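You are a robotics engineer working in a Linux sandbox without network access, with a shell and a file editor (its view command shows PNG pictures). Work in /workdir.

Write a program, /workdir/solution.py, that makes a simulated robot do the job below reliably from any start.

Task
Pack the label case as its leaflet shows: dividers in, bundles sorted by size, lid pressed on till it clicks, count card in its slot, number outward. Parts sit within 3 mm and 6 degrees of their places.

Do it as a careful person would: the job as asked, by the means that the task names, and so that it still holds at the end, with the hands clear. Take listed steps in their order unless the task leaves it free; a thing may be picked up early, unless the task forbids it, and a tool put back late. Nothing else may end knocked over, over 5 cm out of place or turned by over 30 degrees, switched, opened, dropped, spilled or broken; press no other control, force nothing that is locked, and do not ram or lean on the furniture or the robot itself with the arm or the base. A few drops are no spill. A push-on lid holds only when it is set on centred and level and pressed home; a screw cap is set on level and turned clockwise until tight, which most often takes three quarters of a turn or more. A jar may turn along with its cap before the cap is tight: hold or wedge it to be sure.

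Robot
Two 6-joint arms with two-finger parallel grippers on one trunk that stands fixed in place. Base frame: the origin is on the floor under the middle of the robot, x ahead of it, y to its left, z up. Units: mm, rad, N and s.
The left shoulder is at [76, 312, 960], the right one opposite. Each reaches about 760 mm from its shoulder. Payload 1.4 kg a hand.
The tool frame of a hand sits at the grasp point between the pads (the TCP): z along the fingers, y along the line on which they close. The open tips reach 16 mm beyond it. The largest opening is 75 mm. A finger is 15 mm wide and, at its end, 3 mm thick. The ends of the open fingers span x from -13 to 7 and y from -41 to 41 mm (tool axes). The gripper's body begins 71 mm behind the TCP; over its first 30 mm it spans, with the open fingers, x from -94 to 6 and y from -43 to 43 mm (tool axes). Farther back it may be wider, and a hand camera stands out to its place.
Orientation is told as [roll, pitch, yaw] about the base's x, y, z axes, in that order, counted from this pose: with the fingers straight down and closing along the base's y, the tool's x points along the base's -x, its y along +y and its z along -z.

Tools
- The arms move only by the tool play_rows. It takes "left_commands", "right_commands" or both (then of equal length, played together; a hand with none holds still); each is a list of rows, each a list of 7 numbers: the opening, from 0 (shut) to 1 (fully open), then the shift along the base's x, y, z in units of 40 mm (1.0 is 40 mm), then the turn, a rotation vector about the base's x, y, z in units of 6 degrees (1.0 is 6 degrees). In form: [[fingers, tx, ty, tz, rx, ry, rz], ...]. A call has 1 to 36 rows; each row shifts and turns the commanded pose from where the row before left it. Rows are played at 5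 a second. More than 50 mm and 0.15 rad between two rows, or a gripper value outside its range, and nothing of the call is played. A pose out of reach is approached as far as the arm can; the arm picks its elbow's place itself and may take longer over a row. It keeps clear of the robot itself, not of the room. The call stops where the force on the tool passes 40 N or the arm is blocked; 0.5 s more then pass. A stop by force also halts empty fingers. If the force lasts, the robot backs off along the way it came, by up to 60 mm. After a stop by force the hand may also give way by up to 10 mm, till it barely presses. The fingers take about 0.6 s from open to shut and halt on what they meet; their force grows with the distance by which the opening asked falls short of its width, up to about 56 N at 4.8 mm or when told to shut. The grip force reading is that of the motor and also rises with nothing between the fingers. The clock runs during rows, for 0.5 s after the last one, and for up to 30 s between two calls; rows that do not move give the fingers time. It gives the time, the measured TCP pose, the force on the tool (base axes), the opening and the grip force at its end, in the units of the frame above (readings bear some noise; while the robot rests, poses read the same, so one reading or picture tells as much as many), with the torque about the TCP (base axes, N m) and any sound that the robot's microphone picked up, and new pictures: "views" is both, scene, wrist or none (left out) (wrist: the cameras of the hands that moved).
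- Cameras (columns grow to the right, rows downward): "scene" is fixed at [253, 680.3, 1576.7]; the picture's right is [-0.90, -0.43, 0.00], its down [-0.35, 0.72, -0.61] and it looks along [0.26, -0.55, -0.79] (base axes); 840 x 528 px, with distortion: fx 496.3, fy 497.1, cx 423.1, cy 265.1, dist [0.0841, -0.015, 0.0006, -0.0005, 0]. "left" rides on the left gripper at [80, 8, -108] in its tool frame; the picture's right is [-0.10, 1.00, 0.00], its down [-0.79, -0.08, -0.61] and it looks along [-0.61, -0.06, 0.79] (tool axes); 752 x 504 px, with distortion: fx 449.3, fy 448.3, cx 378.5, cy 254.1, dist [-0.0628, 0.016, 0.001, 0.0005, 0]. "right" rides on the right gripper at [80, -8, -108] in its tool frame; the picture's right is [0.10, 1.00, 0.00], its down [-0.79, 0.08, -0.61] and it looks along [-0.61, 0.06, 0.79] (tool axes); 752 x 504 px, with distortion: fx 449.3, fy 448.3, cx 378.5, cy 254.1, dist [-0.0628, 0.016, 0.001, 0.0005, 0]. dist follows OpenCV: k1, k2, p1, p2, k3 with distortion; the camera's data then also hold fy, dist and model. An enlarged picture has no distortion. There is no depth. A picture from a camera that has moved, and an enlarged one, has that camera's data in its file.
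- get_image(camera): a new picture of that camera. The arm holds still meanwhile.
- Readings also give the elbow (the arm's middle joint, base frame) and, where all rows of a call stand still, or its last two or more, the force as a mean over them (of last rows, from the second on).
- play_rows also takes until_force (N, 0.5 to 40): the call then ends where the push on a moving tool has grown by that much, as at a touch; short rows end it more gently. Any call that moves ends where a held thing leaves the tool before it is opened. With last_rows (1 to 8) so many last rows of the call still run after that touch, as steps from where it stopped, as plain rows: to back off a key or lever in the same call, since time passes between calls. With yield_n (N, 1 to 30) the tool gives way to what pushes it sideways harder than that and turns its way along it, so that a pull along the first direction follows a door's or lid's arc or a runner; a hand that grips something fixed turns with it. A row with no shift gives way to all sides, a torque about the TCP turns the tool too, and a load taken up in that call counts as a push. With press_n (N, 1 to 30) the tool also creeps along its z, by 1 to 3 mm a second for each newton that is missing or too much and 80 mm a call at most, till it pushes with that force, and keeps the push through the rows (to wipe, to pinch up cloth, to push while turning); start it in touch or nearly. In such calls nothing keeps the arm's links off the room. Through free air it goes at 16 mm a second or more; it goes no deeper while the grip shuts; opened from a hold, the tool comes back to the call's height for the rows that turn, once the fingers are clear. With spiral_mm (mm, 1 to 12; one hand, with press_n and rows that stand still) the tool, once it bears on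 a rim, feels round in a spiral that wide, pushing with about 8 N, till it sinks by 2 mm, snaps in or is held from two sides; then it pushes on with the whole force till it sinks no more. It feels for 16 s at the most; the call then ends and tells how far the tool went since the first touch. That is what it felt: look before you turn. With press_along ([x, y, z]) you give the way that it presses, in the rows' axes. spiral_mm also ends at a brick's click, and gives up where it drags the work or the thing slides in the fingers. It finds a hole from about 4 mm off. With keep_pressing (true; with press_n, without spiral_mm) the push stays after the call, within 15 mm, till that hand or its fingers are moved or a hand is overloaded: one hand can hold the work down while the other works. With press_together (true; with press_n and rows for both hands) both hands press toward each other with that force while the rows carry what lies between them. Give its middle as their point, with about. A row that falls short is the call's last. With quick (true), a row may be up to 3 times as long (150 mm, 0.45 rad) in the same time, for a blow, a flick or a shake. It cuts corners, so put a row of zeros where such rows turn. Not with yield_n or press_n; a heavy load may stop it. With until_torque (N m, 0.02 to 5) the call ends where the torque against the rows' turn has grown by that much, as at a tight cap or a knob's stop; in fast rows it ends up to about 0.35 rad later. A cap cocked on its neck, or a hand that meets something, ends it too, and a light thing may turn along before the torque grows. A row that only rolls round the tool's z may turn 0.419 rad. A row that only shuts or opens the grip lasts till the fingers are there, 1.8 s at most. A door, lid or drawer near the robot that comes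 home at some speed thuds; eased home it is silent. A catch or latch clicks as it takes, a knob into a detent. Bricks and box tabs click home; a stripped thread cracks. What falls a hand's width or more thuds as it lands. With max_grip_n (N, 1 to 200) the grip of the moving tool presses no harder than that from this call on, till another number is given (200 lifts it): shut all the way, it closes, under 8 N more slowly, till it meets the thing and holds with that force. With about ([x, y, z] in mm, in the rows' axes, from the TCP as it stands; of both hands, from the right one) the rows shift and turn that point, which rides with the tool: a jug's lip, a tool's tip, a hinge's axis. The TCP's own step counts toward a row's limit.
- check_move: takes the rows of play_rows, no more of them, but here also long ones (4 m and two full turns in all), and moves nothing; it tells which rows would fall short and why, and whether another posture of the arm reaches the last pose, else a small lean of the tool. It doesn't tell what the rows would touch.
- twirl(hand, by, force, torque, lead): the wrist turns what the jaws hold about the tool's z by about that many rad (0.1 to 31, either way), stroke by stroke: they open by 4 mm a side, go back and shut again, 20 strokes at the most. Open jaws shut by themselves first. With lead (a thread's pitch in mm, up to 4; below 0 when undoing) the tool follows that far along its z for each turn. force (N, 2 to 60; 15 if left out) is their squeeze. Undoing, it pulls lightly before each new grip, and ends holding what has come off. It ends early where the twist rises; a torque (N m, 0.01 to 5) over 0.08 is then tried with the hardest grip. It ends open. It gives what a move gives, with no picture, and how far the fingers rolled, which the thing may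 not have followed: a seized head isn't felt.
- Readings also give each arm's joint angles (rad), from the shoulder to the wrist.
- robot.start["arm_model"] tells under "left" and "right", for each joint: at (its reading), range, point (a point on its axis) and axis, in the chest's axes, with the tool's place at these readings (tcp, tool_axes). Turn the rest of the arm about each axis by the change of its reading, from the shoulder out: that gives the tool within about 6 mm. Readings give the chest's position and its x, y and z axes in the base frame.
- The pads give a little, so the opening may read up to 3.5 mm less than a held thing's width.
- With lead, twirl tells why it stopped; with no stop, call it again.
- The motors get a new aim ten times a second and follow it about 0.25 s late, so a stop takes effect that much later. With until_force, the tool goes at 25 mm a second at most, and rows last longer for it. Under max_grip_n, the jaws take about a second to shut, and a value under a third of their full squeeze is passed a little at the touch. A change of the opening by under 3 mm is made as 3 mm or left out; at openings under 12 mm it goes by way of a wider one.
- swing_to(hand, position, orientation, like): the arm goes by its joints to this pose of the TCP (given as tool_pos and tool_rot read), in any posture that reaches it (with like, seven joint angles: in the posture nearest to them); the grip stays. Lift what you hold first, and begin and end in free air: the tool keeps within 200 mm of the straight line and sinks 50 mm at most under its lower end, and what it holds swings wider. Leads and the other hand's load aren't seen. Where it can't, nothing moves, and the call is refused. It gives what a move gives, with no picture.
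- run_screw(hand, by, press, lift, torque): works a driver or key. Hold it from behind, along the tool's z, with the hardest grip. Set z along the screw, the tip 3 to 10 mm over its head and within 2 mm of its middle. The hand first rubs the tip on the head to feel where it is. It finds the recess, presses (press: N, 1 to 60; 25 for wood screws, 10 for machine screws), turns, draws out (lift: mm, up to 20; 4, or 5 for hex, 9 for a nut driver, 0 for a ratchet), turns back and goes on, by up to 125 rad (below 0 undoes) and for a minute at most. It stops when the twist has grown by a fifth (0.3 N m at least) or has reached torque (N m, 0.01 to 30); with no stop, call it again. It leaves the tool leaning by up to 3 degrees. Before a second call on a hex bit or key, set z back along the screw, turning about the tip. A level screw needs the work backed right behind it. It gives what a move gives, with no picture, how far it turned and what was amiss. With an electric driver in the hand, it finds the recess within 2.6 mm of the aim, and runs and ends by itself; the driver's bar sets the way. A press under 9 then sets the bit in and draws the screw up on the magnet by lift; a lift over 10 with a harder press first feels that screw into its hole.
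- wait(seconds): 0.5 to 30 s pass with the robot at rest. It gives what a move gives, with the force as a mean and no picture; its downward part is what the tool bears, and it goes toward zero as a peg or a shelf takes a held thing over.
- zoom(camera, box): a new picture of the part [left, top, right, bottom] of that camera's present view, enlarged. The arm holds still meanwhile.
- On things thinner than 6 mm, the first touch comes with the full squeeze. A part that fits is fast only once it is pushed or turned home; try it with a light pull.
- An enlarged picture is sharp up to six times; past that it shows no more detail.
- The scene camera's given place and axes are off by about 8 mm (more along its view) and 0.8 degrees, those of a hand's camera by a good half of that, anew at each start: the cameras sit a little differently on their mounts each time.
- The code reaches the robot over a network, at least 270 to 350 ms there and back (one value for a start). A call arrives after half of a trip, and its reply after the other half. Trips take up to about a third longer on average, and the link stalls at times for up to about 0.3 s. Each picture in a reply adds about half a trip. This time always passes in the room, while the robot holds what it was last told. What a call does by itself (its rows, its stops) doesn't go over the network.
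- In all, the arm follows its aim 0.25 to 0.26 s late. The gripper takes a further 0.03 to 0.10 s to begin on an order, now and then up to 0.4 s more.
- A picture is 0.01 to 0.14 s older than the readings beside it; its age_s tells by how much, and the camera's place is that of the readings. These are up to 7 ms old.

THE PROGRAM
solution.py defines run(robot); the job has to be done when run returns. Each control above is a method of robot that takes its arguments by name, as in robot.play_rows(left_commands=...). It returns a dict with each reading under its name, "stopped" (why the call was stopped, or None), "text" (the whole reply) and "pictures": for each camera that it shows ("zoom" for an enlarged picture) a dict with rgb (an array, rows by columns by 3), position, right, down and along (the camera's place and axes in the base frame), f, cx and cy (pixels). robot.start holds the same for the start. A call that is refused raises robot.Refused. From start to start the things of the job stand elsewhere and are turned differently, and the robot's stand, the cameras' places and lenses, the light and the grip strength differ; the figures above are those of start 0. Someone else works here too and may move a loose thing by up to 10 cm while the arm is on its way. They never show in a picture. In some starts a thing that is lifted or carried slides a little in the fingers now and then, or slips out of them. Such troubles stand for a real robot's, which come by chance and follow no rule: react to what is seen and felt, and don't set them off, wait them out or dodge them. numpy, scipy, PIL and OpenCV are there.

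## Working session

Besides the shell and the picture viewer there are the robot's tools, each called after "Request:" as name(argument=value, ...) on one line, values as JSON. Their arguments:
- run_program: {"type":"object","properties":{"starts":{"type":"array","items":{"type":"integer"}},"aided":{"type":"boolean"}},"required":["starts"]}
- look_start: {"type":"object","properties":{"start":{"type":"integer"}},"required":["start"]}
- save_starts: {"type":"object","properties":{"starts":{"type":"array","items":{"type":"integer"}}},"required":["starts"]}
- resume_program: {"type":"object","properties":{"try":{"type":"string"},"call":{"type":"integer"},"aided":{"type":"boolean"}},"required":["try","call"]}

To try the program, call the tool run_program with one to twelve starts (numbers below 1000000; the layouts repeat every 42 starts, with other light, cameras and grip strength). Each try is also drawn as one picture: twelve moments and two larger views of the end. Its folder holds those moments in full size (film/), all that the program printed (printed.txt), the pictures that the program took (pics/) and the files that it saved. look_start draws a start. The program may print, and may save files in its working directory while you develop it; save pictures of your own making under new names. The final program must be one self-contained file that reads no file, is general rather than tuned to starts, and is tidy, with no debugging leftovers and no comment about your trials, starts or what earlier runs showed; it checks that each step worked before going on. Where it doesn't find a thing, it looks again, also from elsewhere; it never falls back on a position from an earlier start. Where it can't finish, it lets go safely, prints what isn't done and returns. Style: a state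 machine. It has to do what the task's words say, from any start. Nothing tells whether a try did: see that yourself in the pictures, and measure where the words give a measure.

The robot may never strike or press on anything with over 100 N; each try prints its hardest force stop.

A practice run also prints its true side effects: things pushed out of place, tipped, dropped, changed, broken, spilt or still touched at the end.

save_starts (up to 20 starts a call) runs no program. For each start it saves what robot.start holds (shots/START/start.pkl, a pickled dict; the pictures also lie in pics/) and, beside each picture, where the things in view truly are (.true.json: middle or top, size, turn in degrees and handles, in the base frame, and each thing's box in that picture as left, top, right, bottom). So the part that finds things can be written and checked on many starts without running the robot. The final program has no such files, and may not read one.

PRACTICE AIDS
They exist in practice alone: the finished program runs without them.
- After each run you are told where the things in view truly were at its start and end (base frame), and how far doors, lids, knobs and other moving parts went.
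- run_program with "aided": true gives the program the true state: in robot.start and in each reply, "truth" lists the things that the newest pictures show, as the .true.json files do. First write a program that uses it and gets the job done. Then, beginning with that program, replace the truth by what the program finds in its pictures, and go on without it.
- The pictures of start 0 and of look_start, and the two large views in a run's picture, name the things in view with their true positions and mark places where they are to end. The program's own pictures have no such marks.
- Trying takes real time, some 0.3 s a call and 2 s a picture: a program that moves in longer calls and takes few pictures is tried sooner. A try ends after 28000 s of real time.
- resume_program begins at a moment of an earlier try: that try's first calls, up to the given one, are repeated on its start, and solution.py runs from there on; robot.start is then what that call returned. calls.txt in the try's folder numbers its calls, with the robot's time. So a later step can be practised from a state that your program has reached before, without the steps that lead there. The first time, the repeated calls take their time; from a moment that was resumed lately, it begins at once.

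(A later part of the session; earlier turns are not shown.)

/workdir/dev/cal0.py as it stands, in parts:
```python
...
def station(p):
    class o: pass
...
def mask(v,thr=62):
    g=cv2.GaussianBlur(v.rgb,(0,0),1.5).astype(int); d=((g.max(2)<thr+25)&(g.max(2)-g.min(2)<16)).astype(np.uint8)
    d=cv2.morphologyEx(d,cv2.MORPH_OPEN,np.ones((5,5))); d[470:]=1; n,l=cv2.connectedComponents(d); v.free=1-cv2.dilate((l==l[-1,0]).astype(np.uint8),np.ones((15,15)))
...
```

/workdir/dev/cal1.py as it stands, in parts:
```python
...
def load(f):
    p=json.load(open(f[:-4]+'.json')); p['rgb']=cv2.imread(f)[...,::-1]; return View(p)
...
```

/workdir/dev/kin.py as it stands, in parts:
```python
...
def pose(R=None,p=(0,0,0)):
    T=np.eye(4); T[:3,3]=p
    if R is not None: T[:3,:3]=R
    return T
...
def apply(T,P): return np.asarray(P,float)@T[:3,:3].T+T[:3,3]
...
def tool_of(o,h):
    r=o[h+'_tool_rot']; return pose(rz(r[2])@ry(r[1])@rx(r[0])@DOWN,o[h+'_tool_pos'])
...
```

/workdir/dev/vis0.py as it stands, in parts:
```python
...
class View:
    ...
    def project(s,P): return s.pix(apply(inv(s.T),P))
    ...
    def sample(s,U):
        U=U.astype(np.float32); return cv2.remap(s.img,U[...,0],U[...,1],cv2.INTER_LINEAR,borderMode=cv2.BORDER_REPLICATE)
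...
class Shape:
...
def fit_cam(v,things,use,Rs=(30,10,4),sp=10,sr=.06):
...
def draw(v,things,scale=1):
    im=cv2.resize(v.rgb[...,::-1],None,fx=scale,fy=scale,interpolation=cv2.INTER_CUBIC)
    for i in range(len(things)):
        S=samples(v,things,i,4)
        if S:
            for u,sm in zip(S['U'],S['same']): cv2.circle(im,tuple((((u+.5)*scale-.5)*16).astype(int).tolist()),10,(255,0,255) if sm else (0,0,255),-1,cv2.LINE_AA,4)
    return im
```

Request:
run_program(starts=[4,3,14,5], aided=true)

```text
start 4: the program ran to its end; ended at 94 s after 62 calls; force stops 0; side effects: none; picture: runs/009_start4/film.png
truly, at the start (base frame, mm): divider middle [550.0, 295.0, 753.0], turned 0.0 degrees; divider middle [495.0, 295.0, 753.0], turned 0.0 degrees; xxl label bundle middle [325.0, 348.0, 752.0], turned 28.0 degrees; xxxl label bundle middle [376.0, 244.0, 752.0], turned -70.0 degrees; xl label bundle middle [274.0, 140.0, 752.0], turned -168.0 degrees; xxxl label bundle middle [314.0, 70.0, 752.0], turned 173.0 degrees; xxxl label bundle middle [314.0, -63.0, 752.0], turned 155.0 degrees; xxl label bundle middle [283.0, -151.0, 752.0], turned -131.0 degrees; xl label bundle middle [351.0, -194.0, 752.0], turned -178.0 degrees; xxxl label bundle middle [405.0, -185.0, 752.0], turned -85.0 degrees; xxl label bundle middle [465.0, -180.0, 752.0], turned -90.0 degrees; count card middle [440.0, 295.0, 760.0], turned -90.0 degrees; case lid middle [400.0, 50.0, 764.0], turned -90.0 degrees; l label bundle middle [308.0, 15.0, 752.0], turned -94.0 degrees; green work board middle [435.0, 50.0, 740.0], turned -90.0 degrees; spare label bundle middle [335.0, -328.0, 742.0], turned -84.0 degrees
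truly, at the end (base frame, mm): divider middle [550.0, 295.0, 753.0], turned 0.0 degrees; divider middle [495.0, 295.0, 753.0], turned 0.0 degrees; xxl label bundle middle [325.0, 348.0, 752.0], turned 28.0 degrees; xxxl label bundle middle [376.0, 244.0, 752.0], turned -70.0 degrees; xl label bundle middle [274.0, 140.0, 752.0], turned -168.0 degrees; xxxl label bundle middle [314.0, 70.0, 752.0], turned 173.0 degrees; xxxl label bundle middle [314.0, -63.0, 752.0], turned 155.0 degrees; xxl label bundle middle [283.0, -151.0, 752.0], turned -131.0 degrees; xl label bundle middle [351.0, -194.0, 752.0], turned -178.0 degrees; xxxl label bundle middle [405.0, -185.0, 752.0], turned -85.0 degrees; xxl label bundle middle [465.0, -180.0, 752.0], turned -90.0 degrees; count card middle [440.0, 295.0, 760.0], turned -90.0 degrees; case lid middle [400.0, 50.0, 764.0], turned -90.0 degrees; label case middle [513.0, 50.0, 748.0], turned -90.0 degrees; green work board middle [435.0, 50.0, 740.0], turned -90.0 degrees; small square tray middle [370.0, -440.0, 741.0], turned -90.0 degrees

start 3: the program ran to its end; ended at 94 s after 62 calls; force stops 0; side effects: none; picture: runs/009_start3/film.png
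truly, at the start (base frame, mm): divider middle [650.0, 295.0, 753.0], turned 0.0 degrees; divider middle [595.0, 295.0, 753.0], turned 0.0 degrees; xxl label bundle middle [440.0, 295.0, 752.0], turned -92.0 degrees; xxxl label bundle middle [402.0, 225.0, 752.0], turned -83.0 degrees; xl label bundle middle [408.0, 155.0, 752.0], turned -85.0 degrees; xxxl label bundle middle [415.0, 101.0, 752.0], turned -70.0 degrees; xxxl label bundle middle [393.0, -95.0, 752.0], turned 158.0 degrees; xxl label bundle middle [431.0, -166.0, 752.0], turned -92.0 degrees; xl label bundle middle [371.0, -239.0, 752.0], turned -19.0 degrees; xxxl label bundle middle [513.0, -202.0, 752.0], turned 83.0 degrees; xxl label bundle middle [588.0, -185.0, 752.0], turned 35.0 degrees; count card middle [540.0, 295.0, 760.0], turned -90.0 degrees; case lid middle [500.0, 50.0, 764.0], turned -90.0 degrees; l label bundle middle [408.0, 15.0, 752.0], turned -94.0 degrees; green work board middle [535.0, 50.0, 740.0], turned -90.0 degrees; spare label bundle middle [435.0, -328.0, 742.0], turned -84.0 degrees
truly, at the end (base frame, mm): divider middle [650.0, 295.0, 753.0], turned 0.0 degrees; divider middle [595.0, 295.0, 753.0], turned 0.0 degrees; xxl label bundle middle [440.0, 295.0, 752.0], turned -92.0 degrees; xxxl label bundle middle [402.0, 225.0, 752.0], turned -83.0 degrees; xl label bundle middle [408.0, 155.0, 752.0], turned -85.0 degrees; xxxl label bundle middle [415.0, 101.0, 752.0], turned -70.0 degrees; xxxl label bundle middle [393.0, -95.0, 752.0], turned 158.0 degrees; xxl label bundle middle [431.0, -166.0, 752.0], turned -92.0 degrees; xl label bundle middle [371.0, -239.0, 752.0], turned -19.0 degrees; xxxl label bundle middle [513.0, -202.0, 752.0], turned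 83.0 degrees; count card middle [540.0, 295.0, 760.0], turned -90.0 degrees; case lid middle [500.0, 50.0, 764.0], turned -90.0 degrees; label case middle [613.0, 50.0, 748.0], turned -90.0 degrees; green work board middle [535.0, 50.0, 740.0], turned -90.0 degrees; l label bundle middle [408.0, 15.0, 752.0], turned -94.0 degrees; spare label bundle middle [435.0, -328.0, 742.0], turned -84.0 degrees

start 14: the program ran to its end; ended at 92 s after 62 calls; force stops 0; side effects: none; picture: runs/009_start14/film.png
truly, at the start (base frame, mm): divider middle [500.0, 295.0, 753.0], turned 0.0 degrees; divider middle [445.0, 295.0, 753.0], turned 0.0 degrees; xxl label bundle middle [327.0, 353.0, 752.0], turned 122.0 degrees; xxxl label bundle middle [312.0, 237.0, 752.0], turned -169.0 degrees; xl label bundle middle [258.0, 155.0, 752.0], turned -85.0 degrees; xxxl label bundle middle [252.0, 85.0, 752.0], turned -95.0 degrees; xxxl label bundle middle [252.0, -55.0, 752.0], turned -83.0 degrees; xxl label bundle middle [307.0, -134.0, 752.0], turned -59.0 degrees; xl label bundle middle [329.0, -256.0, 752.0], turned -6.0 degrees; xxxl label bundle middle [384.0, -159.0, 752.0], turned -166.0 degrees; xxl label bundle middle [417.0, -228.0, 752.0], turned 126.0 degrees; count card middle [390.0, 295.0, 760.0], turned -90.0 degrees; case lid middle [350.0, 50.0, 764.0], turned -90.0 degrees; l label bundle middle [258.0, 15.0, 752.0], turned -94.0 degrees; green work board middle [385.0, 50.0, 740.0], turned -90.0 degrees; label case middle [463.0, 50.0, 748.0], turned -90.0 degrees
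truly, at the end (base frame, mm): divider middle [500.0, 295.0, 753.0], turned 0.0 degrees; divider middle [445.0, 295.0, 753.0], turned 0.0 degrees; xxl label bundle middle [327.0, 353.0, 752.0], turned 122.0 degrees; xxxl label bundle middle [312.0, 237.0, 752.0], turned -169.0 degrees; xl label bundle middle [258.0, 155.0, 752.0], turned -85.0 degrees; xxxl label bundle middle [252.0, 85.0, 752.0], turned -95.0 degrees; xxxl label bundle middle [252.0, -55.0, 752.0], turned -83.0 degrees; xxl label bundle middle [307.0, -134.0, 752.0], turned -59.0 degrees; xl label bundle middle [329.0, -256.0, 752.0], turned -6.0 degrees; xxxl label bundle middle [384.0, -159.0, 752.0], turned -166.0 degrees; xxl label bundle middle [417.0, -228.0, 752.0], turned 126.0 degrees; count card middle [390.0, 295.0, 760.0], turned -90.0 degrees; case lid middle [350.0, 50.0, 764.0], turned -90.0 degrees; label case middle [463.0, 50.0, 748.0], turned -90.0 degrees; green work board middle [385.0, 50.0, 740.0], turned -90.0 degrees; small square tray middle [320.0, -440.0, 741.0], turned -90.0 degrees

start 5: the program ran to its end; ended at 95 s after 62 calls; force stops 0; side effects: none; picture: runs/009_start5/film.png
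truly, at the start (base frame, mm): divider middle [700.0, 345.0, 753.0], turned 0.0 degrees; divider middle [645.0, 345.0, 753.0], turned 0.0 degrees; xxl label bundle middle [446.0, 384.0, 752.0], turned -52.0 degrees; xxxl label bundle middle [442.0, 262.0, 752.0], turned 94.0 degrees; xl label bundle middle [458.0, 205.0, 752.0], turned -85.0 degrees; xxxl label bundle middle [444.0, 142.0, 752.0], turned -177.0 degrees; xxxl label bundle middle [452.0, -5.0, 752.0], turned -83.0 degrees; xxl label bundle middle [428.0, -92.0, 752.0], turned 102.0 degrees; xl label bundle middle [480.0, -206.0, 752.0], turned -122.0 degrees; xxxl label bundle middle [510.0, -119.0, 752.0], turned 120.0 degrees; xxl label bundle middle [643.0, -141.0, 752.0], turned 92.0 degrees; count card middle [590.0, 345.0, 760.0], turned -90.0 degrees; case lid middle [550.0, 100.0, 764.0], turned -90.0 degrees; l label bundle middle [458.0, 65.0, 752.0], turned -94.0 degrees; small square tray middle [520.0, -390.0, 741.0], turned -90.0 degrees; spare label bundle middle [485.0, -278.0, 742.0], turned -84.0 degrees
truly, at the end (base frame, mm): divider middle [700.0, 345.0, 753.0], turned 0.0 degrees; xxl label bundle middle [446.0, 384.0, 752.0], turned -52.0 degrees; xxxl label bundle middle [442.0, 262.0, 752.0], turned 94.0 degrees; xl label bundle middle [458.0, 205.0, 752.0], turned -85.0 degrees; xxxl label bundle middle [444.0, 142.0, 752.0], turned -177.0 degrees; xxxl label bundle middle [452.0, -5.0, 752.0], turned -83.0 degrees; xxl label bundle middle [428.0, -92.0, 752.0], turned 102.0 degrees; xl label bundle middle [480.0, -206.0, 752.0], turned -122.0 degrees; xxxl label bundle middle [510.0, -119.0, 752.0], turned 120.0 degrees; xxl label bundle middle [643.0, -141.0,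 752.0], turned 92.0 degrees; count card middle [590.0, 345.0, 760.0], turned -90.0 degrees; case lid middle [550.0, 100.0, 764.0], turned -90.0 degrees; label case middle [663.0, 100.0, 748.0], turned -90.0 degrees; green work board middle [585.0, 100.0, 740.0], turned -90.0 degrees; l label bundle middle [458.0, 65.0, 752.0], turned -94.0 degrees; small square tray middle [520.0, -390.0, 741.0], turned -90.0 degrees
```

```bash
cd /workdir && for s in 4 3 14 5; do head -1 runs/009_start$s/out.txt; tail -1 runs/009_start$s/out.txt; done; cat > dev/a1.py <<'E'
from cal1 import *
p,Z=pickle.load(open('dev/P1.pkl','rb')); th=[(station(p),np.eye(4))]
for s,b in((4,(435,50)),(3,(535,50)),(14,(385,50)),(5,(585,100))):
    L=pickle.load(open(f'runs/009_start{s}/log.pkl','rb')); E=np.array([tool_of(e['o'],e['h'])[:3,3]-e['cmd'][:3,3] for e in L]); tag=np.array([e['tag'] for e in L])
    print(s)
    for n in('top','fast','fast_tiny','slow','slow_tiny','until'):
        i=np.nonzero(tag==n)[0]; print(f'  {n:10}',E[i].mean(0),E[i].std(0),'chg',(E[i]-E[i-1]).std(0),round(L[i[0]]['o']['clock']-L[i[0]-1]['o']['clock'],1))
    Wd=pose(p=[-b[0]-92.65,-b[1],-740]); corr=np.eye(4); out=[]
    for e in L:
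        if 'left' in e['o'].get('pictures',{}):
            v=View(e['o']['pictures']['left']); v.T0=Wd@v.T0; mask(v); v.T=v.T0@corr; q,_=fit_cam(v,th,[0],(45,20,8,4,3)); corr=inv(v.T0)@v.T; tip=[0,-8,145]
            out.append(np.r_[apply(v.T,tip)-apply(v.T0,tip),q])
    out=np.array(out); print('  true-read top',out[::2].mean(0),out[::2,:3].std(0),'low',out[1::2].mean(0),out[1::2,:3].std(0))
E
python3 dev/a1.py
```

```text
t0 1798077486.2607565
123.83483123779297
t0 1798077486.4115343
130.90391850471497
t0 1798077485.9990754
121.71164155006409
t0 1798077486.4334388
127.29704880714417
4
  top        [-0.52 -0.02  0.01] [0.38 0.42 0.7 ] chg [0.47 0.64 1.11] 1.1
  fast       [-0.25  0.2   1.88] [0.22 0.12 0.22] chg [0.45 0.32 0.37] 1.3
  fast_tiny  [-0.67  0.    1.77] [0.33 0.32 0.48] chg [0.46 0.16 1.22] 2.8
  slow       [-0.5  -0.1   2.03] [0.32 0.42 0.49] chg [0.47 0.44 0.93] 2.6
  slow_tiny  [-0.42 -0.08  2.  ] [0.35 0.3  0.39] chg [0.39 0.39 0.53] 2.9
  until      [-0.15 -0.38  2.03] [0.09 0.15 0.52] chg [0.32 0.35 0.25] 1.6
  true-read top [ 3.31  1.1  -2.83  0.78] [0.34 0.87 0.37] low [ 3.61  1.02 -2.35  0.76] [0.32 0.72 0.02]
3
  top        [-0.43 -0.5  -0.5 ] [0.74 0.62 1.51] chg [1.53 0.78 2.24] 1.1
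  fast       [-0.2  -0.6   0.65] [0.25 0.52 0.74] chg [0.48 0.7  1.63] 1.2
  fast_tiny  [-0.33 -0.5   0.75] [0.33 0.64 0.42] chg [1.19 0.59 1.86] 2.8
  slow       [-0.7  -0.42  0.93] [0.35 0.34 0.25] chg [0.41 0.53 1.15] 2.7
  slow_tiny  [-0.48 -0.43  0.25] [0.28 0.39 0.38] chg [0.52 0.35 1.45] 2.8
  until      [-0.57 -0.57  1.43] [0.13 0.26 1.11] chg [0.27 0.31 1.11] 1.6
  true-read top [-8.21  0.21  8.68  0.96] [0.41 1.11 0.57] low [-7.75 -0.35  9.51  0.97] [0.33 1.08 0.28]
14
  top        [-0.78 -0.08 -0.43] [0.56 0.5  0.76] chg [0.6  0.69 0.93] 1.0
  fast       [-0.97 -0.15  1.12] [0.5  0.57 0.72] chg [0.23 0.47 0.76] 1.2
  fast_tiny  [-0.65 -0.23  1.25] [0.17 0.29 0.39] chg [0.52 0.45 0.79] 2.8
  slow       [-0.62 -0.48  1.38] [0.61 0.31 0.26] chg [0.5  0.31 0.74] 2.6
  slow_tiny  [-0.65 -0.23  1.25] [0.3  0.25 0.36] chg [0.51 0.37 1.  ] 2.8
  until      [-0.5  -0.18  1.8 ] [0.32 0.18 0.46] chg [0.3  0.33 0.36] 1.7
  true-read top [-0.92 11.09 -1.82  0.8 ] [0.31 0.88 0.13] low [-0.61 11.24 -1.52  0.81] [0.25 0.62 0.09]
5
  top        [-0.31 -0.72  0.47] [1.08 0.51 1.95] chg [1.8  0.67 3.06] 1.0
  fast       [-0.4  -0.88  1.6 ] [0.14 0.4  0.92] chg [0.62 0.05 0.97] 1.2
  fast_tiny  [-0.42 -0.78  1.87] [0.08 0.45 0.43] chg [2.05 0.94 2.66] 2.8
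  slow       [-0.5  -0.45  1.75] [0.24 0.36 0.21] chg [0.66 0.51 0.98] 2.6
  slow_tiny  [-0.32 -0.62  2.38] [0.11 0.33 0.6 ] chg [0.62 0.64 1.86] 2.9
  until      [-0.62 -0.88  2.3 ] [0.25 0.16 0.44] chg [0.22 0.51 0.47] 1.7
  true-read top [-2.62  0.04 11.4   0.95] [0.18 1.07 0.64] low [-2.38 -0.5  12.19  0.95] [0.28 0.97 0.09]
```

```bash
cd /workdir && rm -f pics/m1.png && cat > dev/a2.py <<'E'
from cal1 import *
p,Z=pickle.load(open('dev/P1.pkl','rb'))
fs=sorted(glob.glob('runs/006_start2/pics/*zoom.png')); ims=[]
lid=Shape([('white',(-30.5,30.5),(-147,147),(0,31)),('white',(-7,7),(-28,28),(31,49))])
for i in (13,):
    v=load(fs[i]); v.T=Z[2].T.copy(); v.rgb=np.clip((v.rgb-60.)*2.2+20,0,255).astype(np.uint8); ims.append(draw(v,[(lid,pose(p=[-127.65,0,0]))]))
v=load(fs[15]); v.T=Z[1].T.copy(); B=Shape([('ink',(-22,22),(-14,14),(.3,23.7)),('l',(-22.4,22.4),(-9,9),(0,24))])
u=v.project(np.array([-219.65,-35,12])).astype(int)*2; ims.append(draw(v,[(B,pose(rz(np.radians(-4)),[-219.65,-35,0]))],2)[u[1]-263:u[1]+263,u[0]-420:u[0]+420])
c=[]
for s in (7,11,12,17,18,21,25):
  for h in('left','right'):
    for t in json.load(open(f'shots/{s}/pics/000_{h}.true.json'))['things']:
        if t['tilt']==90 and 'box' in t:
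            b=t['box']; u=np.clip([(b[0]+b[2])//2,(b[1]+b[3])//2],50,[700,450]); c.append(cv2.resize(cv2.imread(f'shots/{s}/pics/000_{h}.png')[u[1]-50:u[1]+50,u[0]-50:u[0]+50],(210,210)))
top=np.hstack(ims); c=np.hstack((c+c)[:8]); cv2.imwrite('pics/m1.png',np.vstack([top,c]))
# grid lines
v=Z[0]
from scipy.signal import find_peaks
for ax,r,o in((0,np.arange(-257,72,.25),np.arange(-300,300,2.)),(1,np.arange(-320,320,.25),np.arange(-250,60,2.))):
    P=np.zeros((len(r),len(o),3)); P[...,ax]=r[:,None]; P[...,1-ax]=o[None]; g=v.sample(v.project(P)).mean(2); d=np.median(g[8:-8]-(g[16:]+g[:-16])/2,1); i=find_peaks(d,height=2,distance=20)[0]; print(r[i+8],d[i])
E
python3 dev/a2.py
```

```text
[-242.75 -192.75 -145.5   -85.75  -56.5   -31.5   -25.75  -16.     24.     35.75   57.75] [ 3.67  3.73  6.73  7.19 13.56  4.89  6.26 23.43  2.93 12.98  3.22]
[-250.25   50.25   99.75  135.25  150.    199.75  250.    299.75] [2.04 2.27 2.44 2.3  4.72 4.74 4.15 5.61]
```

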